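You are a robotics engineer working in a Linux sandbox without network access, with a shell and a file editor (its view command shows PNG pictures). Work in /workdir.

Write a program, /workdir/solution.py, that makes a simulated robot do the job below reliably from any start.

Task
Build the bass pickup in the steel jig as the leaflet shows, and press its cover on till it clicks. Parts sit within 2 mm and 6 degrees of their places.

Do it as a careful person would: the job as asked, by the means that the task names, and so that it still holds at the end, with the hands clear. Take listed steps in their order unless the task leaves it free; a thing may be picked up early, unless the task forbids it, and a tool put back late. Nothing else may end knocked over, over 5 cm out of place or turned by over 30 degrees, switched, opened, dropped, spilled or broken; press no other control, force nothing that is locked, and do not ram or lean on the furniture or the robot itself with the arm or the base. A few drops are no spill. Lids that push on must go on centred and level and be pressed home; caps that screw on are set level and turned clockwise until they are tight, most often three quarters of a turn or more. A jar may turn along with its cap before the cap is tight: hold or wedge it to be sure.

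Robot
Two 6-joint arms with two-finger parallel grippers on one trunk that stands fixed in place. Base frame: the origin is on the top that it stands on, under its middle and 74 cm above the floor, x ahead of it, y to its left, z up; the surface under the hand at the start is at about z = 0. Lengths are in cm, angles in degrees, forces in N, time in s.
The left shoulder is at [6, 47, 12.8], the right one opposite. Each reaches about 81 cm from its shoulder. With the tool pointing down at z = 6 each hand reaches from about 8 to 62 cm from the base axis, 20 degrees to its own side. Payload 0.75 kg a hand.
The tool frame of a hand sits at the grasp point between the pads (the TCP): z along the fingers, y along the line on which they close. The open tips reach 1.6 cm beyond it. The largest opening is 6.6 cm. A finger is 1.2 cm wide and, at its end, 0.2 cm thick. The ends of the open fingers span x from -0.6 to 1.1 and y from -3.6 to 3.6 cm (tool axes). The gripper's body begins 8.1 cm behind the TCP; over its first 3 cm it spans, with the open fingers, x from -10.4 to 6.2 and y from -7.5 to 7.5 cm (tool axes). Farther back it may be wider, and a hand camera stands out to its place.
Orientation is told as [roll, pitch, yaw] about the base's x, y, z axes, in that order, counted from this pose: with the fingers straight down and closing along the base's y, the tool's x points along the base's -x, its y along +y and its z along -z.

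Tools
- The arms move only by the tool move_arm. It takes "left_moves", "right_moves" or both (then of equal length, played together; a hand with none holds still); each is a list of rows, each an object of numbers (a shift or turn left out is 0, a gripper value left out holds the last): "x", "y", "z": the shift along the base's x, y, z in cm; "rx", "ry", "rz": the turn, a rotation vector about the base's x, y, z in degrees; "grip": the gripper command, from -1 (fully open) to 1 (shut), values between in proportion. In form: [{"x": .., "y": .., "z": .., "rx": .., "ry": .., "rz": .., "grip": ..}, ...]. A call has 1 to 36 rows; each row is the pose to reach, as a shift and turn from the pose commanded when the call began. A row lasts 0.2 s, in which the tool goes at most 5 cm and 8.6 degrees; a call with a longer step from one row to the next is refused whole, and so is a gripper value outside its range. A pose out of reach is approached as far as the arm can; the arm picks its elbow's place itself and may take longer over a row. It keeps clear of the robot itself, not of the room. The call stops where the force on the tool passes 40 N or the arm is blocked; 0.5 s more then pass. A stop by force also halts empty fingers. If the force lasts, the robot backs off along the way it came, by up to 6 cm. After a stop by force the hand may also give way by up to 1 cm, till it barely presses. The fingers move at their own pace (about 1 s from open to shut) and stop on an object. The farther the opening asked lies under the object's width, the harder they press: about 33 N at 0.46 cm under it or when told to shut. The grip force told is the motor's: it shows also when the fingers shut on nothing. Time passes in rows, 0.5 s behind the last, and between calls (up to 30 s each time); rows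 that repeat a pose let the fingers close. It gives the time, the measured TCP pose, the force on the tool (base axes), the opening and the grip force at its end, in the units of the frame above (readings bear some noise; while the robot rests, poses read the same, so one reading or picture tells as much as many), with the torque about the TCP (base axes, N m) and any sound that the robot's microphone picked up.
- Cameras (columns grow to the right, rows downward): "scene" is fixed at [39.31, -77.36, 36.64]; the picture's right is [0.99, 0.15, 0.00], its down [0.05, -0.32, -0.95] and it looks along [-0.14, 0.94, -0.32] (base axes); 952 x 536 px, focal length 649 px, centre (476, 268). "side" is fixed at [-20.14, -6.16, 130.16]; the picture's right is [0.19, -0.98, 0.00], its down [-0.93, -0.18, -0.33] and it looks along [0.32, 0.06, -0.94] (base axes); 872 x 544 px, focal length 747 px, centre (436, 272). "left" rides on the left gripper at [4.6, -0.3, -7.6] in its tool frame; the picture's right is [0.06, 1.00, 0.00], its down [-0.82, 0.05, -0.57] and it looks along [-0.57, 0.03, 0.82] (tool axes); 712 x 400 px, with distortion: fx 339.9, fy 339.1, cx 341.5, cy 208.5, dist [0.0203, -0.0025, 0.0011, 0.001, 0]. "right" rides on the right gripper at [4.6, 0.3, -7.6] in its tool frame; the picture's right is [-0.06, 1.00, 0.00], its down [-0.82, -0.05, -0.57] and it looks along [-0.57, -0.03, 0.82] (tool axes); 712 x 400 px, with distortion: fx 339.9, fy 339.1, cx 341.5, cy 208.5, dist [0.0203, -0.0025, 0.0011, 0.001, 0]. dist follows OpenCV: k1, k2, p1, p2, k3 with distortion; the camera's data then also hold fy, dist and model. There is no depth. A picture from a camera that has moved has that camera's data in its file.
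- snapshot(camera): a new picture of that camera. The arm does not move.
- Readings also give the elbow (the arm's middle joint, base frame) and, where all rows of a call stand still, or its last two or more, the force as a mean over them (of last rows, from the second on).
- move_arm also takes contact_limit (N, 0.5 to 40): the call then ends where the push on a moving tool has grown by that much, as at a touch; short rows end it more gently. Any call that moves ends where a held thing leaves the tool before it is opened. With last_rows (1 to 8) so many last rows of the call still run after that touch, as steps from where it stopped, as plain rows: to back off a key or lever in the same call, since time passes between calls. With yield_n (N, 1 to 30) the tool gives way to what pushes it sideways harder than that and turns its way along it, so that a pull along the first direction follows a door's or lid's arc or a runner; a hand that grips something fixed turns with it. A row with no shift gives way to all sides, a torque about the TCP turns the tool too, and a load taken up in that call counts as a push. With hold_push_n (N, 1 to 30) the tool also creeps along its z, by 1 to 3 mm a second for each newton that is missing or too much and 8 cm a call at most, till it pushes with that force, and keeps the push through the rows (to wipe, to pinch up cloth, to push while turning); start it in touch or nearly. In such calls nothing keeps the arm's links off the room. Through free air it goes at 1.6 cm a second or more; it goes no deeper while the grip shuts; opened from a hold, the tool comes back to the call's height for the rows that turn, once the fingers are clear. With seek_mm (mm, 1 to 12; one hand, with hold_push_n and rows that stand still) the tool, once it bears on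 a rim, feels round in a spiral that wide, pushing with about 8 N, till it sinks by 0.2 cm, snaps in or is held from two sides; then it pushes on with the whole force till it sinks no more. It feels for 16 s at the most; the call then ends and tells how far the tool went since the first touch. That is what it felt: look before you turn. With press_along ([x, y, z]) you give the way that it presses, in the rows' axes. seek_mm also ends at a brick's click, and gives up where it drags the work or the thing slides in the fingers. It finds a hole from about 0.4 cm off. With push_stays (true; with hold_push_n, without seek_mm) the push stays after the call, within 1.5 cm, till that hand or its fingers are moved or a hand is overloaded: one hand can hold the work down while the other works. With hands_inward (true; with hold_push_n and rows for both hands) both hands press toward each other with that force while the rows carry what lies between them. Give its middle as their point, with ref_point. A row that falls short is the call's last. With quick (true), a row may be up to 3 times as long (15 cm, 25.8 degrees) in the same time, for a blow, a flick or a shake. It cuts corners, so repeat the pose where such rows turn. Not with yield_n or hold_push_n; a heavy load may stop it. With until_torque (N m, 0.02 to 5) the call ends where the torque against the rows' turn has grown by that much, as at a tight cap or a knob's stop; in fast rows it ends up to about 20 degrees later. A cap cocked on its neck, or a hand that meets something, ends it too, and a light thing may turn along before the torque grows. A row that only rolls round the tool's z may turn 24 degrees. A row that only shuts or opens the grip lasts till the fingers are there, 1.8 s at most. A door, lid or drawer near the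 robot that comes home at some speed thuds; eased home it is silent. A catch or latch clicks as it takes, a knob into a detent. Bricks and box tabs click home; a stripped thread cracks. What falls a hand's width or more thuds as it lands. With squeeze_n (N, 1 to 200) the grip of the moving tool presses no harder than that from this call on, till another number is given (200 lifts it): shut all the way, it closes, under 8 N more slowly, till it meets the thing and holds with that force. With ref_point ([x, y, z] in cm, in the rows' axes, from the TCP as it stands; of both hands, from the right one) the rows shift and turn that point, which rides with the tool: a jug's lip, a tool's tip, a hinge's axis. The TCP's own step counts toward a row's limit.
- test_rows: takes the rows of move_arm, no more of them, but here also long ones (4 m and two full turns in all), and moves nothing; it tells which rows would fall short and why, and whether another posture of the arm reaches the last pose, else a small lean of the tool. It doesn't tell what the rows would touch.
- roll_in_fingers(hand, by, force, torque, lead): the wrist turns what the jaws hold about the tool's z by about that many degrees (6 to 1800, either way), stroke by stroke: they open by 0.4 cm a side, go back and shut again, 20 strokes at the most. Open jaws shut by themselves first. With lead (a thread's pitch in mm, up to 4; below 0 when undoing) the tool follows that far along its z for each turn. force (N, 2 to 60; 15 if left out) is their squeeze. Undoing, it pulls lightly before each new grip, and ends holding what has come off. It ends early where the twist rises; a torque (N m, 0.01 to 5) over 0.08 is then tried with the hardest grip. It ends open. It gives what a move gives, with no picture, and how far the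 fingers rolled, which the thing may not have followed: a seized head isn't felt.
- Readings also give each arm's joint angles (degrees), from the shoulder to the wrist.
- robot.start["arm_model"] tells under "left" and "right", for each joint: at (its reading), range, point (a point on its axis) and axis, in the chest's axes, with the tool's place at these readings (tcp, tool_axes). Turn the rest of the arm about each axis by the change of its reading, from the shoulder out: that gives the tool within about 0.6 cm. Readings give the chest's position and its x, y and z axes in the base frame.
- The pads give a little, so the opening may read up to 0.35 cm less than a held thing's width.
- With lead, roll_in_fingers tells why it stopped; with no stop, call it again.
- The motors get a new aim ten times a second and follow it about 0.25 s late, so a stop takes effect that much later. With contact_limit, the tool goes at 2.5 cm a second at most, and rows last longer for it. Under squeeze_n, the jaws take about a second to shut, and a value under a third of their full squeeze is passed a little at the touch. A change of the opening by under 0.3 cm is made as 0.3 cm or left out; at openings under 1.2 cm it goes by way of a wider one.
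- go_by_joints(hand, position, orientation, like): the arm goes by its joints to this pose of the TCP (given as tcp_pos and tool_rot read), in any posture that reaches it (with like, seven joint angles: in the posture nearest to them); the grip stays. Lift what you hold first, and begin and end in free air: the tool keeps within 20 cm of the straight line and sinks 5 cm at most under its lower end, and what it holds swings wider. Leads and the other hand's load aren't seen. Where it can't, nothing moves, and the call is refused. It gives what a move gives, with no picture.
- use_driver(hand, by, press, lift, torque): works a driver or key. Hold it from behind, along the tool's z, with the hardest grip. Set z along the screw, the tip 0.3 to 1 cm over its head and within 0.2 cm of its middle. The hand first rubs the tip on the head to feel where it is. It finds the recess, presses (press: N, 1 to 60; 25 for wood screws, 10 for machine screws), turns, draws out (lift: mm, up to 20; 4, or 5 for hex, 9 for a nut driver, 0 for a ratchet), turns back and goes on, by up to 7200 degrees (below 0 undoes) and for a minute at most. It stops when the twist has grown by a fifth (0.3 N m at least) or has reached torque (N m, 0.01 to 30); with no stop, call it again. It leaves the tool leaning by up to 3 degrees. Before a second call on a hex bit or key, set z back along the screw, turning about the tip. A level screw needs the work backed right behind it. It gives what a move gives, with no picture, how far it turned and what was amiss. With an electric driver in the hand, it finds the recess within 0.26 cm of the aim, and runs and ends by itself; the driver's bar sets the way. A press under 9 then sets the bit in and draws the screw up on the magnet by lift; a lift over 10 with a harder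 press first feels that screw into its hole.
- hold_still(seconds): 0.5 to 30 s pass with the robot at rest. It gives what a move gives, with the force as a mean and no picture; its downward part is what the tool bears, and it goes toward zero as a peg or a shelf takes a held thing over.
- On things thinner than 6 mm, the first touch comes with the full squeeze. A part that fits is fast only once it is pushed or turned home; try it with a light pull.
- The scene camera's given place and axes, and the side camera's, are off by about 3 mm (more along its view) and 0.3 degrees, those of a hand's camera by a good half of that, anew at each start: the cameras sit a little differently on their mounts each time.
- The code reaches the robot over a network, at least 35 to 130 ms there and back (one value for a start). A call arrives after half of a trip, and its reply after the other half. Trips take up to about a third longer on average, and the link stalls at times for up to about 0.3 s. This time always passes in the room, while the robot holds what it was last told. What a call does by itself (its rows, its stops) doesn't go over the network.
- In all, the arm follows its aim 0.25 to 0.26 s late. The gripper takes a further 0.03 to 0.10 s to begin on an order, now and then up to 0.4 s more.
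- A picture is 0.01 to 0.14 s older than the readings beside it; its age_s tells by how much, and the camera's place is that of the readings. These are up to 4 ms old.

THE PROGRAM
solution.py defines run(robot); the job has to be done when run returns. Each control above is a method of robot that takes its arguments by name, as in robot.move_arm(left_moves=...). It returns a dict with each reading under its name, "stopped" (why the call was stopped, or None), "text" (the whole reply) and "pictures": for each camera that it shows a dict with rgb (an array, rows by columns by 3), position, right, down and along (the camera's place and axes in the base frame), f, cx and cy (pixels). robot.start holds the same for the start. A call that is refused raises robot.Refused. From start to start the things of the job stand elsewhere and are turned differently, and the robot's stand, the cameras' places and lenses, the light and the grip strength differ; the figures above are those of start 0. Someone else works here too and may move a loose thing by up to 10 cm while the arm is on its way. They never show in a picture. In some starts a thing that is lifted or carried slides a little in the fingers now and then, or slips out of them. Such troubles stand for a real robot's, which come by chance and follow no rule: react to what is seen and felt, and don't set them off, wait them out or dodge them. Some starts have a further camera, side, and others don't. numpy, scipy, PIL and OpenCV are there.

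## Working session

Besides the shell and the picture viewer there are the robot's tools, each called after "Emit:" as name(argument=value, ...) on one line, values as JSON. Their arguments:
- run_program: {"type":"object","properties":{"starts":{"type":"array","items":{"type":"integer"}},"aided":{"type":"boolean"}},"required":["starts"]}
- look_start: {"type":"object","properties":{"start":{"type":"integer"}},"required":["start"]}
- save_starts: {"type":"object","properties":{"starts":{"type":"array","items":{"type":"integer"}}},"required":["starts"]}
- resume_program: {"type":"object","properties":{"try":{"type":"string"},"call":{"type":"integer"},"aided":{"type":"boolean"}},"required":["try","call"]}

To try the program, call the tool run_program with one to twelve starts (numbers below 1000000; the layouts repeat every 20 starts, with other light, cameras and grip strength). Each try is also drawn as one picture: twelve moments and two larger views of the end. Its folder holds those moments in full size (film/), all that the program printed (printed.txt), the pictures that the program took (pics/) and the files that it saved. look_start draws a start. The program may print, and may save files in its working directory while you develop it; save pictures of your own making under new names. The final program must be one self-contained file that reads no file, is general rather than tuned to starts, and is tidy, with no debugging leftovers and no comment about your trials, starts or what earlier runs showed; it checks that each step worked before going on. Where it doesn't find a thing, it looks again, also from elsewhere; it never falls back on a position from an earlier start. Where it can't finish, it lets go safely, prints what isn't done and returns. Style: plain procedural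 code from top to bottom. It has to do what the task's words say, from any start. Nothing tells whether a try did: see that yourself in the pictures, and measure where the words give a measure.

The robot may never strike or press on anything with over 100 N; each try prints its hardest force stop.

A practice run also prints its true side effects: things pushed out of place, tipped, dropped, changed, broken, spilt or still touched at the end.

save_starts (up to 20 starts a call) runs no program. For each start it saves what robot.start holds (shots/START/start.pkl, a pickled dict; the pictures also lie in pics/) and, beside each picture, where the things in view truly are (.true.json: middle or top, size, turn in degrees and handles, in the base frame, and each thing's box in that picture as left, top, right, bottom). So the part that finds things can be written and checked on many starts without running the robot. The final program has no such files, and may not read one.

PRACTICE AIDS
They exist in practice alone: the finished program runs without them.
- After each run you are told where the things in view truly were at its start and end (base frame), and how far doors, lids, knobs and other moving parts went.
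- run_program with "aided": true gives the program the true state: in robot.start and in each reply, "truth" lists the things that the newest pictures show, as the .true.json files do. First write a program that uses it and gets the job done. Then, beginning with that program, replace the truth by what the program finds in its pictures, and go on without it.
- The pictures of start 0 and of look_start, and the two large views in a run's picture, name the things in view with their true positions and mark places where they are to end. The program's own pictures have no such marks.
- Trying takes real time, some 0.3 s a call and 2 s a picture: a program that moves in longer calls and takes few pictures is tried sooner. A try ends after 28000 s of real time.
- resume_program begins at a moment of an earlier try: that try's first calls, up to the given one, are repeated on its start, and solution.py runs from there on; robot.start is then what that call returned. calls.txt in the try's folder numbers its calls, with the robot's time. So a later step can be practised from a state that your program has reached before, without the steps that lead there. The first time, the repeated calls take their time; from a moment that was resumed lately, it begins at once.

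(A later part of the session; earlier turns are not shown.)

```bash
cd /workdir; cat parts/p3_vision.py
```

```text
# ---------------------------------------------------------------- edge models
# An edge point is a row of position, direction, shade and side. Outlines run anticlockwise.
# The shade tells which side of the edge is darker, the side from where alone it shows.

INSIDE, OUTSIDE = 1, -1


def edge_line(start, end, count, shade=0, side=0):
    start, end = np.array(start, float), np.array(end, float)
    share = (np.arange(count)[:, None] + 0.5) / count
    return np.c_[start + (end - start) * share, np.tile([*unit(end - start), shade, side], (count, 1))]


def edge_sides(x, y, z, half_x, half_y, count, shade=0, side=0):
    return np.vstack([edge_line([x - sign * half_x, y - sign * half_y, z], [x + sign * half_x, y - sign * half_y, z],
                                count, shade, side) for sign in (1, -1)])


def edge_ends(x, y, z, half_x, half_y, count, shade=0, side=0):
    return np.vstack([edge_line([x + sign * half_x, y - sign * half_y, z], [x + sign * half_x, y + sign * half_y, z],
                                count, shade, side) for sign in (1, -1)])


def edge_rectangle(z, half_x, half_y, corner, spacing=0.45, shade=0, side=0):
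    return np.vstack([edge_sides(0, 0, z, half_x - corner, half_y, int(2 * half_x / spacing) + 2, shade, side),
                      edge_ends(0, 0, z, half_x, half_y - corner, int(2 * half_y / spacing) + 2, shade, side)])


def edge_circle(x, y, z, radius, count, shade=0, side=0):
    angle = np.arange(count) * 2 * np.pi / count
    return np.c_[x + radius * np.cos(angle), y + radius * np.sin(angle), np.full(count, z),
                 -np.sin(angle), np.cos(angle), np.tile([0, shade, side], (count, 1))]


def block(x, y, half_x, half_y, bottom, top):
    return [x - half_x, y - half_y, bottom, x + half_x, y + half_y, top]


def model(edges, blocks, slips=()):
    """A shape: its edges, the blocks that hide edges, and the shifts by which a fit of it may go astray."""
    return {"edges": np.vstack(edges), "blocks": np.array(blocks, float).reshape(-1, 6), "slips": slips}


def lengthwise(*steps):
    return shift(np.outer(steps, [1, -1]).ravel())


ROWS = (1.175, -1.175)
HOLES = (-2.7, -0.9, 0.9, 2.7)
PINS = (-4.05, 4.05)
FLOOR, DECK, LEDGE = 0.27, 0.65, 1.05
SIZE = {"jig": (14.4, 9.0, 2.0), "plate": (9.2, 4.6, LEDGE), "bar": (6.0, 1.2, 0.8), "coil": (9.0, 2.2, 1.3),
        "upright coil": (9.0, 1.3, 2.2), "pole": (0.95, 0.95, 1.8), "lying pole": (1.8, 0.95, 0.95),
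        "cover": (9.7, 5.1, 2.3)}
MODELS = {
    "jig": model([edge_rectangle(2, 7.2, 4.49, 0.4, 0.6), edge_rectangle(2, 4.745, 2.447, 0.2, shade=INSIDE)],
                 [block(0, 0, 7.2, 4.5, 0, 1.7)]),
    "plate": model([edge_ends(0, 0, LEDGE, 4.6, 2.05, 12), edge_sides(0, 0, DECK, 3.2, 2.3, 18),
                    edge_ends(0, 0, LEDGE, 3.42, 2.05, 16, INSIDE), edge_ends(0, 0, DECK, 3.42, 2.05, 10, OUTSIDE, INSIDE),
                    edge_rectangle(0, 4.6, 2.3, 0.3, 0.9, side=OUTSIDE)]
                   + [edge_sides(x, 0, LEDGE, 0.35, 2.3, 4) for x in (-4.0, 4.0)]
                   + [edge_ends(0, y, DECK - 0.07, 3.035, 0.5, 4, INSIDE, INSIDE) for y in ROWS]
                   + [edge_ends(0, y, FLOOR, 3.035, 0.5, 4, OUTSIDE, INSIDE) for y in ROWS]
                   + [edge_sides(0, y, FLOOR, 2.8, 0.63, 10, OUTSIDE, INSIDE) for y in ROWS]
                   + [edge_sides(0, y, DECK, 2.8, 0.725, 10, INSIDE) for y in ROWS]
                   + [edge_circle(x, y, LEDGE, 0.15, 20, INSIDE, OUTSIDE) for x in PINS for y in ROWS],
                   [block(0, 0, 4.6, 2.3, 0, FLOOR), block(0, 0, 4.6, 0.44, 0, DECK)]
                   + [block(0, y, 4.6, 0.195, 0, DECK) for y in (-2.105, 2.105)]
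                   + [block(x, 0, 0.59, 2.3, 0, LEDGE) for x in (-4.01, 4.01)]
                   + [block(x, y, 0.15, 0.15, 0, 1.8) for x in PINS for y in ROWS], lengthwise(0.2, 0.6, 1.2)),
    "bar": model([edge_sides(0, 0, 0.8, 2.8, 0.6, 18), edge_ends(0, 0, 0.8, 3, 0.5, 7),
                  edge_rectangle(0, 3, 0.6, 0.1, side=OUTSIDE)], [block(0, 0, 3, 0.6, 0, 0.8)],
                 lengthwise(0.2, 0.4, 0.6, 0.8, 1.0, 1.2)),
    "coil": model([edge_sides(0, 0, 1.27, 3.9, 1.097, 20), edge_ends(0, 0, 1.27, 4.5, 0.55, 7),
                   edge_rectangle(0, 4.5, 1.1, 0.55, 0.9, side=OUTSIDE)]
                  + [edge_circle(x, 0, 1.3, 0.57, 14, INSIDE, OUTSIDE) for x in HOLES]
                  + [edge_circle(x, 0, 1.22, 0.49, 12, INSIDE, INSIDE) for x in HOLES]
                  + [edge_circle(x, 0, 1.3, 0.182, 8) for x in PINS],
                  [block(0, 0, 4.5, 1.1, 0, 1.2)], lengthwise(0.2, 0.4, 0.9, 1.8)),
    "upright coil": model([edge_sides(0, 0, 2.2, 3.9, 0.65, 14, side=INSIDE), edge_sides(0, 0, 2.1, 3.9, 0.55, 14, OUTSIDE),
                           edge_ends(0, 0, 1.1, 4.42, 0.45, 10), edge_sides(0, 0, 0, 3.9, 0.65, 14, side=OUTSIDE)],
                          [block(0, 0, 3.7, 0.65, 0, 2.05)], lengthwise(0.3, 0.6, 1.0)),
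    "pole": model([edge_circle(0, 0, 1.8, 0.41, 24)], [block(0, 0, 0.42, 0.42, 0, 1.8)]),
    "lying pole": model([edge_rectangle(0.475, 0.9, 0.475, 0.1)], [block(0, 0, 0.9, 0.475, 0, 0.95)]),
    "cover": model([edge_rectangle(2.3, 4.85, 2.55, 0.35), edge_rectangle(0, 4.85, 2.55, 0.35, 0.7, side=OUTSIDE)]
                   + [edge_circle(x, y, 2.3, 0.535, 12, INSIDE) for x in HOLES for y in ROWS],
                   [block(0, 0, 4.85, 2.55, 0, 2.3)], lengthwise(0.2, 1.8)),
}
POLE_TOP = model([edge_circle(0, 0, 1.8, 0.41, 32), edge_circle(0, 0, 1.735, 0.475, 24, side=INSIDE)], [])
HELD_POLE = model([POLE_TOP["edges"], edge_circle(0, 0, 0.065, 0.475, 40, side=OUTSIDE)]
                  + [edge_line([0, y, 0.15], [0, y, 0.9], 4) for y in (-0.475, 0.475)], [])

# The corners of a fingertip and the ways in which the finger's edges run up from them, in the
# tool frame, for the finger on the +y side of a shut gripper.
TIP_FRONT, TIP_BACK = np.array([0.84, 0.0, 1.6]), np.array([-0.125, 0.0, 1.6])
UP_FRONT, UP_BACK = np.array([0.205, 0.416, -1.0]), np.array([-0.348, 0.093, -1.0])
TIP_THICKNESS = np.array([0.0, 0.296, 0.0])
PINCH = (TIP_FRONT + TIP_BACK) / 2


def on_finger(points, opening, side):
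    return (np.asarray(points) + [0, opening / 2, 0]) * [1, side, 1]


def finger_model(opening):
    lines = ((TIP_FRONT + TIP_THICKNESS + 3 * UP_FRONT, TIP_FRONT + TIP_THICKNESS + 0.3 * UP_FRONT, 14),
             (0.85 * TIP_FRONT + 0.15 * TIP_BACK, 0.15 * TIP_FRONT + 0.85 * TIP_BACK, 8),
             (TIP_BACK + 0.3 * UP_BACK, TIP_BACK + 3 * UP_BACK, 14))
    return model([edge_line(*on_finger(ends, opening, side), count, side)
                  for *ends, count in lines for side in (1, -1)], [])


def block_corners(box):
    return np.stack(grid(box[[0, 3]], box[[1, 4]], box[[2, 5]]), 1)


# ---------------------------------------------------------------- pictures

def picture_pose(picture):
    pose = shift(*picture["position"])
    left, _, right = np.linalg.svd(np.c_[picture["right"], picture["down"], picture["along"]])
    pose[:3, :3] = left @ right
    return pose


def project(view, points):
    """The pixels of points given in the camera's frame."""
    depth = np.maximum(points[..., 2], 0.3)
    x, y = points[..., 0] / depth, points[..., 1] / depth
    k1, k2, p1, p2, k3 = view["dist"]
    r = np.minimum(x * x + y * y, 3)
    grow = 1 + r * (k1 + r * (k2 + r * k3))
    return np.stack([x * grow + 2 * p1 * x * y + p2 * (r + 2 * x * x),
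                     y * grow + p1 * (r + 2 * y * y) + 2 * p2 * x * y], -1) * view["focal"] + view["centre"]


def without(view, outlines, margin):
    """The view with the hulls of some point sets (in the camera's frame) masked out."""
    covered = np.zeros_like(view["free"])
    for points in outlines:
        cv2.fillConvexPoly(covered, cv2.convexHull(np.round(project(view, points)).astype(np.int32)), 1)
    covered = cv2.dilate(covered, cv2.getStructuringElement(cv2.MORPH_ELLIPSE, (2 * margin + 1,) * 2))
    return dict(view, free=view["free"] & (1 - covered))


def make_view(hand, picture):
    opening, image = read_opening(hand), picture["rgb"].astype(np.float32)
    smooth = cv2.blur(image, (1, 3))
    view = {"hand": hand, "q": read_joints(hand), "opening": opening, "image": image, "cache": {},
            "grain": np.median(np.linalg.norm(smooth[:, 2:] - smooth[:, :-2], axis=2)),
            "focal": np.array([picture["f"], picture.get("fy", picture["f"])]),
            "centre": np.array([picture["cx"], picture["cy"]]), "dist": picture.get("dist", np.zeros(5)),
            "free": np.ones(picture["rgb"].shape[:2], np.uint8)}
    blade = [TIP_FRONT, TIP_BACK, TIP_FRONT + TIP_THICKNESS, TIP_FRONT + TIP_THICKNESS + 6 * UP_FRONT,
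             TIP_BACK + 7 * UP_BACK, TIP_FRONT + 7 * UP_FRONT * [1, 0.22, 1]]
    carriage = [[2.8, 0.55, -4.5], [2.8, 3.2, -4.5], [2.0, 0.45, -3.6], [0.5, 0.6, -6.5], [0.5, 3.2, -6.5]]
    to_camera = invert(camera_mount(hand))
    return without(view, [apply(to_camera, on_finger(points, opening, side))
                          for points in (blade, carriage) for side in (1, -1)], 4)


def look(hand):
    return make_view(hand, state["robot"].snapshot(camera=hand)["pictures"][hand])


def hidden(blocks, points, eye):
    """Which points lie behind one of the blocks, seen from the eye."""
    if not len(blocks):
        return np.zeros(len(points), bool)
    ray = eye - points
    ray = np.where(abs(ray) < 1e-9, 1e-9, ray)
    low, high = (blocks[:, None, :3] + 0.035 - points) / ray, (blocks[:, None, 3:] - 0.035 - points) / ray
    enter, leave = np.minimum(low, high).max(2), np.maximum(low, high).min(2)
    return ((leave > np.maximum(enter, 0)) & (enter < 1)).any(0)


def edges_in_view(view, shape, pose):
    """The edge points of a shape that face the camera, with their pixels and directions there."""
    edges, eye = shape["edges"], invert(pose)[:3, 3]
    edges = edges[edges[:, 7] * np.cross(edges[:, 3:6], eye - edges[:, :3])[:, 2] >= 0]
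    edges = edges[~hidden(shape["blocks"], edges[:, :3], eye)]
    if "screen" in view:
        camera, blocks = view["screen"]
        edges = edges[~hidden(blocks, apply(camera @ pose, edges[:, :3]), camera[:3, 3])]
    pixels = project(view, apply(pose, edges[:, :3]))
    return edges, pixels, unit(project(view, apply(pose, edges[:, :3] + 0.01 * edges[:, 3:6])) - pixels)


def is_free(view, pixels):
    height, width = view["free"].shape
    x, y = np.moveaxis(np.round(pixels).astype(int), -1, 0)
    inside = (x > 2) & (x < width - 3) & (y > 2) & (y < height - 3)
    return inside & (view["free"][np.clip(y, 0, height - 1), np.clip(x, 0, width - 1)] > 0)


def measure_edges(view, shape, pose, reach):
    """Looks across each edge of a shape for the picture's edge: points, normals, offsets, contrasts."""
    edges, pixels, along = edges_in_view(view, shape, pose)
    keep = is_free(view, pixels)
    edges, pixels, along = edges[keep], pixels[keep], along[keep]
    normal = np.c_[-along[:, 1], along[:, 0]]
    if not len(edges):
        return edges[:, :3], normal, np.zeros(0), np.zeros(0)
    steps = np.arange(-reach - 1.5, reach + 1.6, 0.5)
    profile = sum(cv2.remap(view["image"], ((pixels + side * along)[:, None] + steps[:, None] * normal[:, None])
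                            .astype(np.float32), None, cv2.INTER_CUBIC, borderMode=cv2.BORDER_REPLICATE)
                  for side in (-1, 0, 1)) / 3
    change, steps = profile[:, 3:] - profile[:, :-3], (steps[3:] + steps[:-3]) / 2
    contrast = np.maximum(np.linalg.norm(change, axis=2) - 1.4 * view["grain"], 0) / (profile.mean((1, 2))[:, None] + 30)
    contrast[edges[:, 6:7] * change.sum(2) < 0] = 0
    middle = contrast[:, 1:-1]
    peaks = (middle >= contrast[:, :-2]) & (middle > contrast[:, 2:]) & (middle > 0.015)
    merit = peaks * np.sqrt(middle) * np.exp(-0.5 * (steps[1:-1] / (0.6 * reach)) ** 2)
    best, index = merit.argmax(1) + 1, np.arange(len(edges))
    before, at, after = (contrast[index, best + k] for k in (-1, 0, 1))
    offset = steps[best] + np.clip(0.25 * (before - after) / np.minimum(before - 2 * at + after, -1e-9), -0.5, 0.5)
    return edges[:, :3], normal, offset, np.where(merit.max(1) > 0, at, 0)


def edge_slopes(view, shape, pose, reach):
    """For each edge point in view: how its offset in the picture changes with the pose, that offset, and its contrast."""
    points, normal, offset, contrast = measure_edges(view, shape, pose, reach)
    seen = apply(pose, points)
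    pull = normal * view["focal"] / seen[:, 2:]
    pull = np.c_[pull, -(pull * seen[:, :2]).sum(1) / seen[:, 2]] @ pose[:3, :3]
    return np.c_[pull, np.cross(points, pull), offset, contrast]


def fit(view, shape, pose, doubt, pivot=(0, 0, 0), reaches=(6, 4, 3, 2, 2), others=()):
    """Fits a shape's pose in the camera's frame to the edges in a view, and in others given with their camera's offset.

    doubt is the likely error of the given pose, as a twist about a pivot in the shape's frame. The result
    tells the pose, how many edge points were in view and which share of them the pictures bear out.
    """
    expected, lever = pose, np.eye(6)
    lever[:3, 3:] = np.cross(np.eye(3), pivot).T
    prior = lever.T @ np.diag(1 / np.square(doubt)) @ lever
    for reach in reaches:
        rows = np.vstack([edge_slopes(each, shape, frame @ pose, reach) for each, frame in [(view, np.eye(4)), *others]])
        slope, offset, contrast = rows[:, :6], rows[:, 6], rows[:, 7]
        step, astray = np.zeros(6), to_twist(invert(expected) @ pose)
        for scale in (0.5 * reach, 0.3 * reach, max(0.2 * reach, 0.5)):
            weight = np.minimum(contrast / 0.15, 1) / (1 + ((offset - slope @ step) / scale) ** 2) ** 2
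            knowledge = (slope.T * weight) @ slope + prior
            step = np.linalg.solve(knowledge, slope.T @ (weight * offset) - prior @ astray)
        pose = pose @ from_twist(step)
    agree = np.minimum(contrast / 0.05, 1) * (abs(offset - slope @ step) < 0.8)
    return {"pose": pose, "count": len(rows), "share": agree.sum() / max(len(rows), 1), "knowledge": knowledge}


def edge_maps(view):
    """How near each pixel is to an edge, for eight directions of the edge."""
    if "edges" not in view["cache"]:
        image = cv2.GaussianBlur(view["image"], (0, 0), 1.0)
        dx, dy = cv2.Sobel(image, -1, 1, 0) / 8, cv2.Sobel(image, -1, 0, 1) / 8
        xx, xy, yy = (dx * dx).sum(2), (dx * dy).sum(2), (dy * dy).sum(2)
        contrast = np.sqrt(xx + yy) / (cv2.GaussianBlur(image.mean(2), (0, 0), 3) + 30)
        strength, angle = np.clip((contrast - 0.012) / 0.05, 0, 1), 0.5 * np.arctan2(2 * xy, xx - yy)
        view["cache"]["edges"] = np.array([
            cv2.GaussianBlur(cv2.dilate((strength * np.cos(angle - k * np.pi / 8) ** 8).astype(np.float32),
                                        np.ones((3, 3))), (0, 0), 1.2) for k in range(8)])
    return view["cache"]["edges"]


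def slide(view, shape, poses, radius, count):
    """Slides each pose across the picture and returns the few that match its edges best."""
    maps, found = edge_maps(view), []
    steps = np.arange(-radius, radius + 1, 2)
    offsets = np.stack(grid(steps, steps), 1)
    for pose in poses:
        _, pixels, along = edges_in_view(view, shape, pose)
        direction = np.round(np.arctan2(-along[:, 0], along[:, 1]) / (np.pi / 8)).astype(int) % 8
        moved = np.round(pixels[:, None] + offsets).astype(int)
        free = is_free(view, moved)
        moved *= free[..., None]
        score = (maps[direction[:, None], moved[..., 1], moved[..., 0]] * free).sum(0) / (free.sum(0) + 0.2 * len(pixels) + 0.1)
        score = score.astype(np.float32).reshape(len(steps), -1)
        peaks = np.flatnonzero(score == cv2.dilate(score, np.ones((5, 5))))
        for k in peaks[np.argsort(-score.ravel()[peaks])[:2]]:
            sideways = np.append(offsets[k] / view["focal"] * pose[2, 3], 0)
            found.append((score.ravel()[k], shift(*sideways) @ pose))
    return [pose for _, pose in sorted(found, key=lambda entry: -entry[0])[:count]]


def merit(match):
    return match["share"] * match["count"] / (match["count"] + 10)


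def unslipped(view, shape, match, doubt, pivot=(0, 0, 0)):
    """A fit, or a clearly better one a little way off: a long shape's sides match wherever its ends are."""
    rivals = [fit(view, shape, match["pose"] @ slip, doubt, pivot, (4, 3, 2, 2)) for slip in shape["slips"]]
    return max([match] + [rival for rival in rivals if merit(rival) > 1.05 * merit(match)], key=merit)


def locate(view, shape, poses, doubt, radius, count=4, pivot=(0, 0, 0)):
    """The best fit of a shape near any of some guessed poses."""
    fits = [fit(view, shape, pose, doubt, pivot, (4, 3, 2, 2)) for pose in slide(view, shape, poses, radius, count)]
    return unslipped(view, shape, max(fits, key=merit), doubt, pivot)


def track(view, shape, poses, doubt, radius, pivot=(0, 0, 0)):
    """The fit of a shape at the first pose, unless one farther off is clearly better."""
    near = fit(view, shape, poses[0], doubt, pivot)
    far = locate(view, shape, poses, doubt, radius, 3, pivot)
    return far if merit(far) > 1.1 * merit(near) else near
```

```bash
cd /workdir; cat parts/p4_finder.py
```

```text
# ---------------------------------------------------------------- finding things

CELL = 0.25
MAP_X, MAP_Y = np.arange(-6, 64, CELL), np.arange(-52, 52, CELL)
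BOARD, RACK = 0.9, 1.6
LEAFLET_LEAN = 0.65
COLOUR = {"jig": "steel", "plate": "red", "cover": "pale", "coil": "dull", "bar": "dull", "upright coil": "copper"}
NEEDED = {"cover": 1, "plate": 1, "coil": 2, "bar": 2, "pole": 8}
HALF_TURN = turn(2, 180)


def colours(view):
    """Masks of the kinds of surface in a view, judged against the table's green."""
    if "colours" not in view["cache"]:
        logs = np.log(cv2.GaussianBlur(view["image"], (0, 0), 1.0) + 6)
        tone = np.dstack([logs[..., 0] - logs[..., 1], logs[..., 2] - logs[..., 1], logs[..., 1]])
        table = (tone[..., 0] < -0.1) & (tone[..., 0] + tone[..., 1] < -0.27) & (view["free"] > 0)
        if table.sum() > 4000:
            arms[view["hand"]]["table tone"] = np.median(tone[table], 0)
        red, blue, light = np.moveaxis(tone - arms[view["hand"]]["table tone"], -1, 0)
        grey = (blue > 0.09) & (red > 0.1) & (red < 0.45)
        view["cache"]["colours"] = {
            "wood": (red > 0.42) & (red < 0.66) & (blue < 0.06) & (blue > -0.25),
            "red": (red > 0.72) & (blue > -0.27),
            "copper": (red > 0.6) & (blue < -0.2),
            "steel": grey & (light > -0.3),
            "polished": (abs(red - 0.27) < 0.11) & (blue > 0.04) & (light > -1),
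            "dull": (grey & (light < 0.45)) | ((light < -0.9) & (red > 0.1)),
            "pale": (red > 0.17) & (red < 0.42) & (blue > -0.15) & (light > 0.1)}
    return view["cache"]["colours"]


def top_view(view, colour, height):
    """A map of a level plane: 1 where it shows that colour, -1 where another, 0 where it is not seen."""
    x, y = grid(MAP_X, MAP_Y)
    seen = apply(invert(camera_pose(view)), np.c_[x, y, np.full(len(x), height)])
    pixels = project(view, seen)
    pixels[(seen[:, 2] < 3) | (np.linalg.norm(seen, axis=1) > 48)] = -9
    signs = ((colours(view)[colour] * 2.0 - 1) * view["free"]).astype(np.float32)
    return cv2.remap(signs, pixels.reshape(len(MAP_X), -1, 2).astype(np.float32), None, cv2.INTER_LINEAR)


def on_plane(view, pixels, height):
    """Where the rays through some pixels meet a level plane."""
    camera = camera_pose(view)
    matrix = np.array([[view["focal"][0], 0, view["centre"][0]], [0, view["focal"][1], view["centre"][1]], [0, 0, 1]])
    flat = cv2.undistortPoints(np.reshape(pixels, (-1, 1, 2)).astype(float), matrix, np.array(view["dist"], float))[:, 0]
    rays = np.c_[flat, np.ones(len(flat))] @ camera[:3, :3].T
    return camera[:3, 3] + rays * (height - camera[2, 3]) / np.minimum(rays[:, 2:], -1e-3)


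def on_table(x, y):
    """Whether a place is clear of the leaflet and of the robot's own mast and feet."""
    foot, right, left = state["leaflet"]
    return (((x < foot - 0.5) | ((x < foot + 10) & ((y < right) | (y > left))))
            & (np.hypot(x, y) > 6.5) & (np.hypot(x - 6, abs(y) - 47) > 11.5))


def rectangles(view, kind, count, level):
    """The places and headings at which a patch of a part's colour and outline shows best."""
    length, width, height = SIZE[kind]
    plane = top_view(view, COLOUR[kind], level + {"jig": 0, "bar": RACK}.get(kind, 0.6) + height)
    plane *= on_table(MAP_X[:, None], MAP_Y)
    rows, columns = np.nonzero(plane > 0.5)
    if len(rows) * CELL ** 2 < 0.3 * length * width:
        return []
    reach = int(length / 2 / CELL) + 10
    top, left = max(rows.min() - reach, 0), max(columns.min() - reach, 0)
    plane = plane[top:rows.max() + reach, left:columns.max() + reach]
    x, y = np.mgrid[-reach:reach + 1, -reach:reach + 1] * CELL
    yaws, scores = np.arange(0, 180, 7.5), []
    for angle in np.radians(yaws):
        beyond = np.maximum(abs(x * np.cos(angle) + y * np.sin(angle)) - length / 2,
                            abs(y * np.cos(angle) - x * np.sin(angle)) - width / 2)
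        inside, around = beyond < 0, (beyond > 0.2) & (beyond < 0.8)
        kernel = 0.6 * inside / inside.sum() - 0.4 * around / around.sum()
        scores.append(cv2.filter2D(plane, -1, kernel.astype(np.float32), borderType=cv2.BORDER_CONSTANT))
    best, yaw = np.max(scores, 0), yaws[np.argmax(scores, 0)]
    peaks = np.argwhere((best == cv2.dilate(best, np.ones((9, 9)))) & (best > 0.42))
    return [(MAP_X[top + i], MAP_Y[left + j], yaw[i, j]) for i, j in sorted(peaks, key=lambda at: -best[tuple(at)])[:count]]


def resting_poses(kind, x, y, yaw, level):
    """The ways in which a part may lie there: flat, or tipped over an edge."""
    flat = {"jig": (0,), "bar": (0, BOARD, RACK)}.get(kind, (0, BOARD))
    tips = (-30, -14, 14, 30) if level or kind == "coil" else (-13, 13) if kind in ("plate", "cover") else ()
    middle = SIZE[kind][2] / 2
    return [shift(x, y, level + z + middle) @ lean @ turn(2, yaw + twist) @ shift(z=-middle)
            for z, lean in [(z, np.eye(4)) for z in flat] + [(0.8, turn(axis, tip)) for axis in (0, 1) for tip in tips]
            for twist in (-4, 0, 4)]


def spread_of(view, kind, match):
    """How far a fitted pose may be off: by the fit itself and, the farther away, by the arm's errors."""
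    eye = invert(match["pose"])[:3, 3]
    spread = np.linalg.inv(match["knowledge"]) + np.diag([0.02 + 0.0003 * eye @ eye] * 3 + [0.0001 * eye @ eye] * 3) ** 2
    if "pole" in kind:
        sight = unit(eye - [0, 0, SIZE[kind][2]])
        spread[:3, :3] += 0.4 * np.outer(sight, sight)
    return spread


def colour_shares(view, kind, pose):
    """How much of a part's top has its colour at this pose, and how much of what lies around it."""
    length, width, height = SIZE[kind]
    inside = edge_rectangle(DECK if kind == "plate" else height, length / 2 - 0.3, width / 2 - 0.3, 0.2)
    around = edge_rectangle(height, length / 2 + 0.8, width / 2 + 0.8, 0.2)
    shares = []
    for points in (inside, around):
        pixels = project(view, apply(pose, points[:, :3]))
        x, y = np.round(pixels[is_free(view, pixels)]).astype(int).T
        shares.append(colours(view)[COLOUR[kind]][y, x].sum() / max(len(x), 1))
    return shares


def ground(point, margin=0):
    """The height of the table or of a board at a place, or within a margin of it."""
    near = [np.all(abs(invert(pose) @ [*point[:2], 0, 1])[:2] < half + margin) for pose, half in state["boards"]]
    return BOARD if any(near) else 0


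def spot_parts(view, kind, level=0):
    """The fits of all parts of a kind that show clearly in a view, on the table or at a level over it."""
    to_camera, found = invert(camera_pose(view)), []
    for x, y, yaw in rectangles(view, kind, 4 if COLOUR[kind] == "dull" else 2, level):
        poses = [to_camera @ pose for pose in resting_poses(kind, x, y, yaw, level)]
        radius = int(np.clip(550 / poses[0][2, 3], 14, 44))
        lean = 0.01 if kind == "bar" and not level else 0.25
        match = locate(view, MODELS[kind], poses, [1, 1, 0.8, lean, lean, 0.2], radius, 6, (0, 0, SIZE[kind][2]))
        inside, around = colour_shares(view, kind, match["pose"])
        if match["share"] > (0.72 if kind == "bar" else 0.62) and match["count"] > 0.35 * len(MODELS[kind]["edges"]) \
                and inside > 0.75 and around < (0.7 if level else 0.45):
            found.append(match)
    return found


def spot_poles(view, level=None):
    """The kinds and fits of the poles in a view: patches of polished steel, round if one stands, oblong if it lies.

    A pole that is known to rest at some level may show less cleanly.
    """
    to_camera, found, known = invert(camera_pose(view)), [], level is not None
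    mask = cv2.morphologyEx(colours(view)["polished"] * view["free"], cv2.MORPH_OPEN, np.ones((3, 3)))
    _, labels, stats, middles = cv2.connectedComponentsWithStats(mask)
    cut_off = labels[cv2.erode(view["free"], np.ones((5, 5)), borderValue=0) == 0]
    for label in np.setdiff1d(np.flatnonzero((stats[:, 4] > 30) & (stats[:, 4] < 4000)), cut_off):
        rows, columns = np.nonzero(labels == label)
        fullness = len(rows) / (4 * np.pi * np.sqrt(np.linalg.det(np.cov(rows, columns) + np.eye(2) / 12)))
        light = view["image"][rows, columns].mean(1)
        glints = np.percentile(light, 90) > 1.3 * np.median(light)
        for kind, top, (shortest, longest) in (("pole", 1.8, (0.33, 0.6)), ("lying pole", 0.7, (0.8, 1.25))):
            base = level if known else ground(on_plane(view, middles[label], top + BOARD / 2)[0])
            points = on_plane(view, np.c_[columns, rows], base + top)[:, :2]
            spreads, axes = np.linalg.eigh(np.cov(points.T))
            narrow, wide = 2 * np.sqrt(abs(spreads))
            clean = fullness > 0.84 if known else fullness > 0.925 and (glints or kind == "pole")
            if clean and 0.3 < narrow < 0.57 and shortest < wide < longest:
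                yaw = 0 if kind == "pole" else np.degrees(np.arctan2(axes[1, 1], axes[0, 1]))
                found.append((kind, {"pose": to_camera @ shift(*points.mean(0), base) @ turn(2, yaw), "share": fullness,
                                     "count": len(rows), "knowledge": np.diag([30.0, 30, 30, 100, 100, 20]) ** 2}))
    return found


def middle_of(thing):
    return (thing["pose"] @ [0, 0, SIZE[thing["kind"]][2] / 2, 1])[:3]


def covers(thing, point, margin):
    """Whether a point lies over a thing's outline."""
    local = invert(thing["pose"]) @ [*point[:2], middle_of(thing)[2], 1]
    return np.all(abs(local[:2]) < np.array(SIZE[thing["kind"]][:2]) / 2 + margin)


def forget(thing):
    state["things"] = [other for other in state["things"] if other is not thing]


def part_of(kind):
    """The kind of part, whichever way up it is."""
    return kind.split()[-1]


def loose(kind):
    return [thing for thing in state["things"] if part_of(thing["kind"]) == part_of(kind)]


def update(thing, pose, spread):
    """Merges a new measurement into what is known of a thing, or starts afresh if the two disagree."""
    if pose[:3, 0] @ thing["pose"][:3, 0] < 0:
        flip = np.diag([-1.0, -1, 1] * 2)
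        pose, spread = pose @ HALF_TURN, flip @ spread @ flip
    change = to_twist(invert(thing["pose"]) @ pose)
    weight = np.linalg.inv(thing["spread"] + spread)
    gain = thing["spread"] @ weight
    if change @ weight @ change < 30:
        pose = thing["pose"] @ from_twist(gain @ change)
        spread = (np.eye(6) - gain) @ thing["spread"] + np.diag([0.04] * 3 + [0.004] * 3) ** 2
    thing.update(pose=pose, spread=spread)
    for twin in loose(thing["kind"]):
        if twin is not thing and covers(thing, middle_of(twin), 0.1):
            forget(twin)


def missing(kind):
    return NEEDED[kind] - sum(built == kind for built, _ in state["built"])


def over_jig(point, margin):
    return covers({"kind": "jig", "pose": jig_pose()}, point, margin)


def is_sought(kind):
    """Whether to look for this kind of part. A coil is taken to stand on its edge only if one is lacking."""
    return missing("coil") > len(loose(kind)) if kind == "upright coil" else missing(kind)


def notice(views, skip=None):
    """Adds the loose parts that show in some views to the list of things."""
    for view, sought in ((view, sought) for sought in (*NEEDED, "upright coil") if is_sought(sought) for view in views):
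        for kind, match in spot_poles(view) if sought == "pole" else [(sought, match) for match in spot_parts(view, sought)]:
            new = {"kind": kind, "pose": camera_pose(view) @ match["pose"], "spread": spread_of(view, kind, match),
                   "merit": merit(match)}
            middle = middle_of(new)
            if not -0.8 < middle[2] - SIZE[kind][2] / 2 < ground(middle, 3) + 1.6 \
                    or not on_table(*middle[:2]) or over_jig(middle, 0.2) \
                    or any(covers(thing, middle, 0) for thing in state["things"]
                           if sought not in thing["kind"] and SIZE[thing["kind"]][0] > SIZE[kind][0]):
                continue
            old = next((thing for thing in loose(kind) if covers(thing, middle, 0.6)), None)
            if old is None or (old is not skip and old["kind"] != kind):
                forget(old)
                state["things"].append(new)
            elif old is not skip and new["merit"] > 0.8 * old["merit"]:
                update(old, new["pose"], new["spread"])
                old["merit"] = max(old["merit"], new["merit"])


def map_table(views):
    """Finds the two boards and the foot of the leaflet that leans behind the jig."""
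    square = np.ones((5, 5), np.uint8)
    paper = sum(cv2.morphologyEx(((top_view(view, "steel", 0) > 0.5) | (top_view(view, "pale", 0) > 0.5)).astype(np.uint8),
                                 cv2.MORPH_OPEN, square) for view in views) > 0
    paper[MAP_X < state["jig"][0] + 8] = False
    rows = np.flatnonzero(paper[:, abs(MAP_Y - state["jig"][1]) < 9].sum(1) * CELL > 8)
    if len(rows):
        edge = MAP_Y[paper[rows[0]:rows[0] + 8].any(0) & (abs(MAP_Y - state["jig"][1]) < 32)]
        state["leaflet"] = MAP_X[rows[0]] - CELL, edge.min() - 0.5, edge.max() + 0.5
    planes = np.array([top_view(view, "wood", BOARD) for view in views])
    wood = ((planes > 0.5).sum(0) > 0.4 * (planes != 0).sum(0)) & (MAP_X < state["leaflet"][0])[:, None]
    wood = cv2.morphologyEx(cv2.morphologyEx(wood.astype(np.uint8), cv2.MORPH_OPEN, square), cv2.MORPH_CLOSE, square)
    state["boards"] = []
    for side in (1, -1):
        rows, columns = np.nonzero(wood * ((MAP_Y - state["jig"][1]) * side > 0))
        if len(rows) * CELL ** 2 > 50:
            middle, size, yaw = cv2.minAreaRect(np.c_[MAP_X[rows], MAP_Y[columns]].astype(np.float32))
            state["boards"].append((shift(*middle) @ turn(2, yaw), np.array(size) / 2 + CELL / 2))


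def weight_of(match, length, angle):
    spread = np.linalg.inv(match["knowledge"]) + np.diag([length] * 3 + [angle] * 3) ** 2
    return np.linalg.cholesky(np.linalg.inv(spread)).T


def sight_fingers(views):
    """Measures how the camera sits on the hand, from the fingers' outline against the brightest of some views."""
    hand, image = views[0]["hand"], np.max([view["image"] for view in views], 0)
    view = dict(views[0], image=image, free=np.ones_like(views[0]["free"]))
    match = max((fit(view, finger_model(view["opening"]), guess @ invert(arms[hand]["mount"]),
                     [0.3, 0.3, 0.4, 0.005, 0.005, 0.005], reaches=(14, 10, 6, 4, 3, 2, 2))
                 for guess in shift(*grid([-0.3, 0, 0.3], [-0.25, 0, 0.25]))), key=merit)
    if match["share"] > 0.75:
        arms[hand]["finger sightings"] = [(match["pose"], weight_of(match, 0.012, 0.01))]
        arms[hand]["errors"][14:] = to_twist(invert(match["pose"] @ arms[hand]["mount"]))


def sight_jig(view):
    """Looks for the empty jig in a view and, if it shows, improves the calibration with it."""
    for match in sorted(spot_parts(view, "jig"), key=merit)[-1:]:
        pose = camera_pose(view) @ match["pose"]
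        if abs(pose[2, 3]) > 3 or tilt(pose) > 12:
            return False
        if "jig" not in state:
            state["jig"] = np.array([pose[0, 3], pose[1, 3], heading(pose) % 180])
        if np.linalg.norm(pose[:2, 3] - state["jig"][:2]) > 7:
            return False
        if pose[:3, 0] @ jig_pose()[:3, 0] < 0:
            match = fit(view, MODELS["jig"], match["pose"] @ HALF_TURN, [1, 1, 1, 0.2, 0.2, 0.2], reaches=(2, 2))
        arms[view["hand"]]["jig sightings"].append((view["q"], match["pose"], weight_of(match, 0.03, 0.002)))
        calibrate()
        return True
    return False
```

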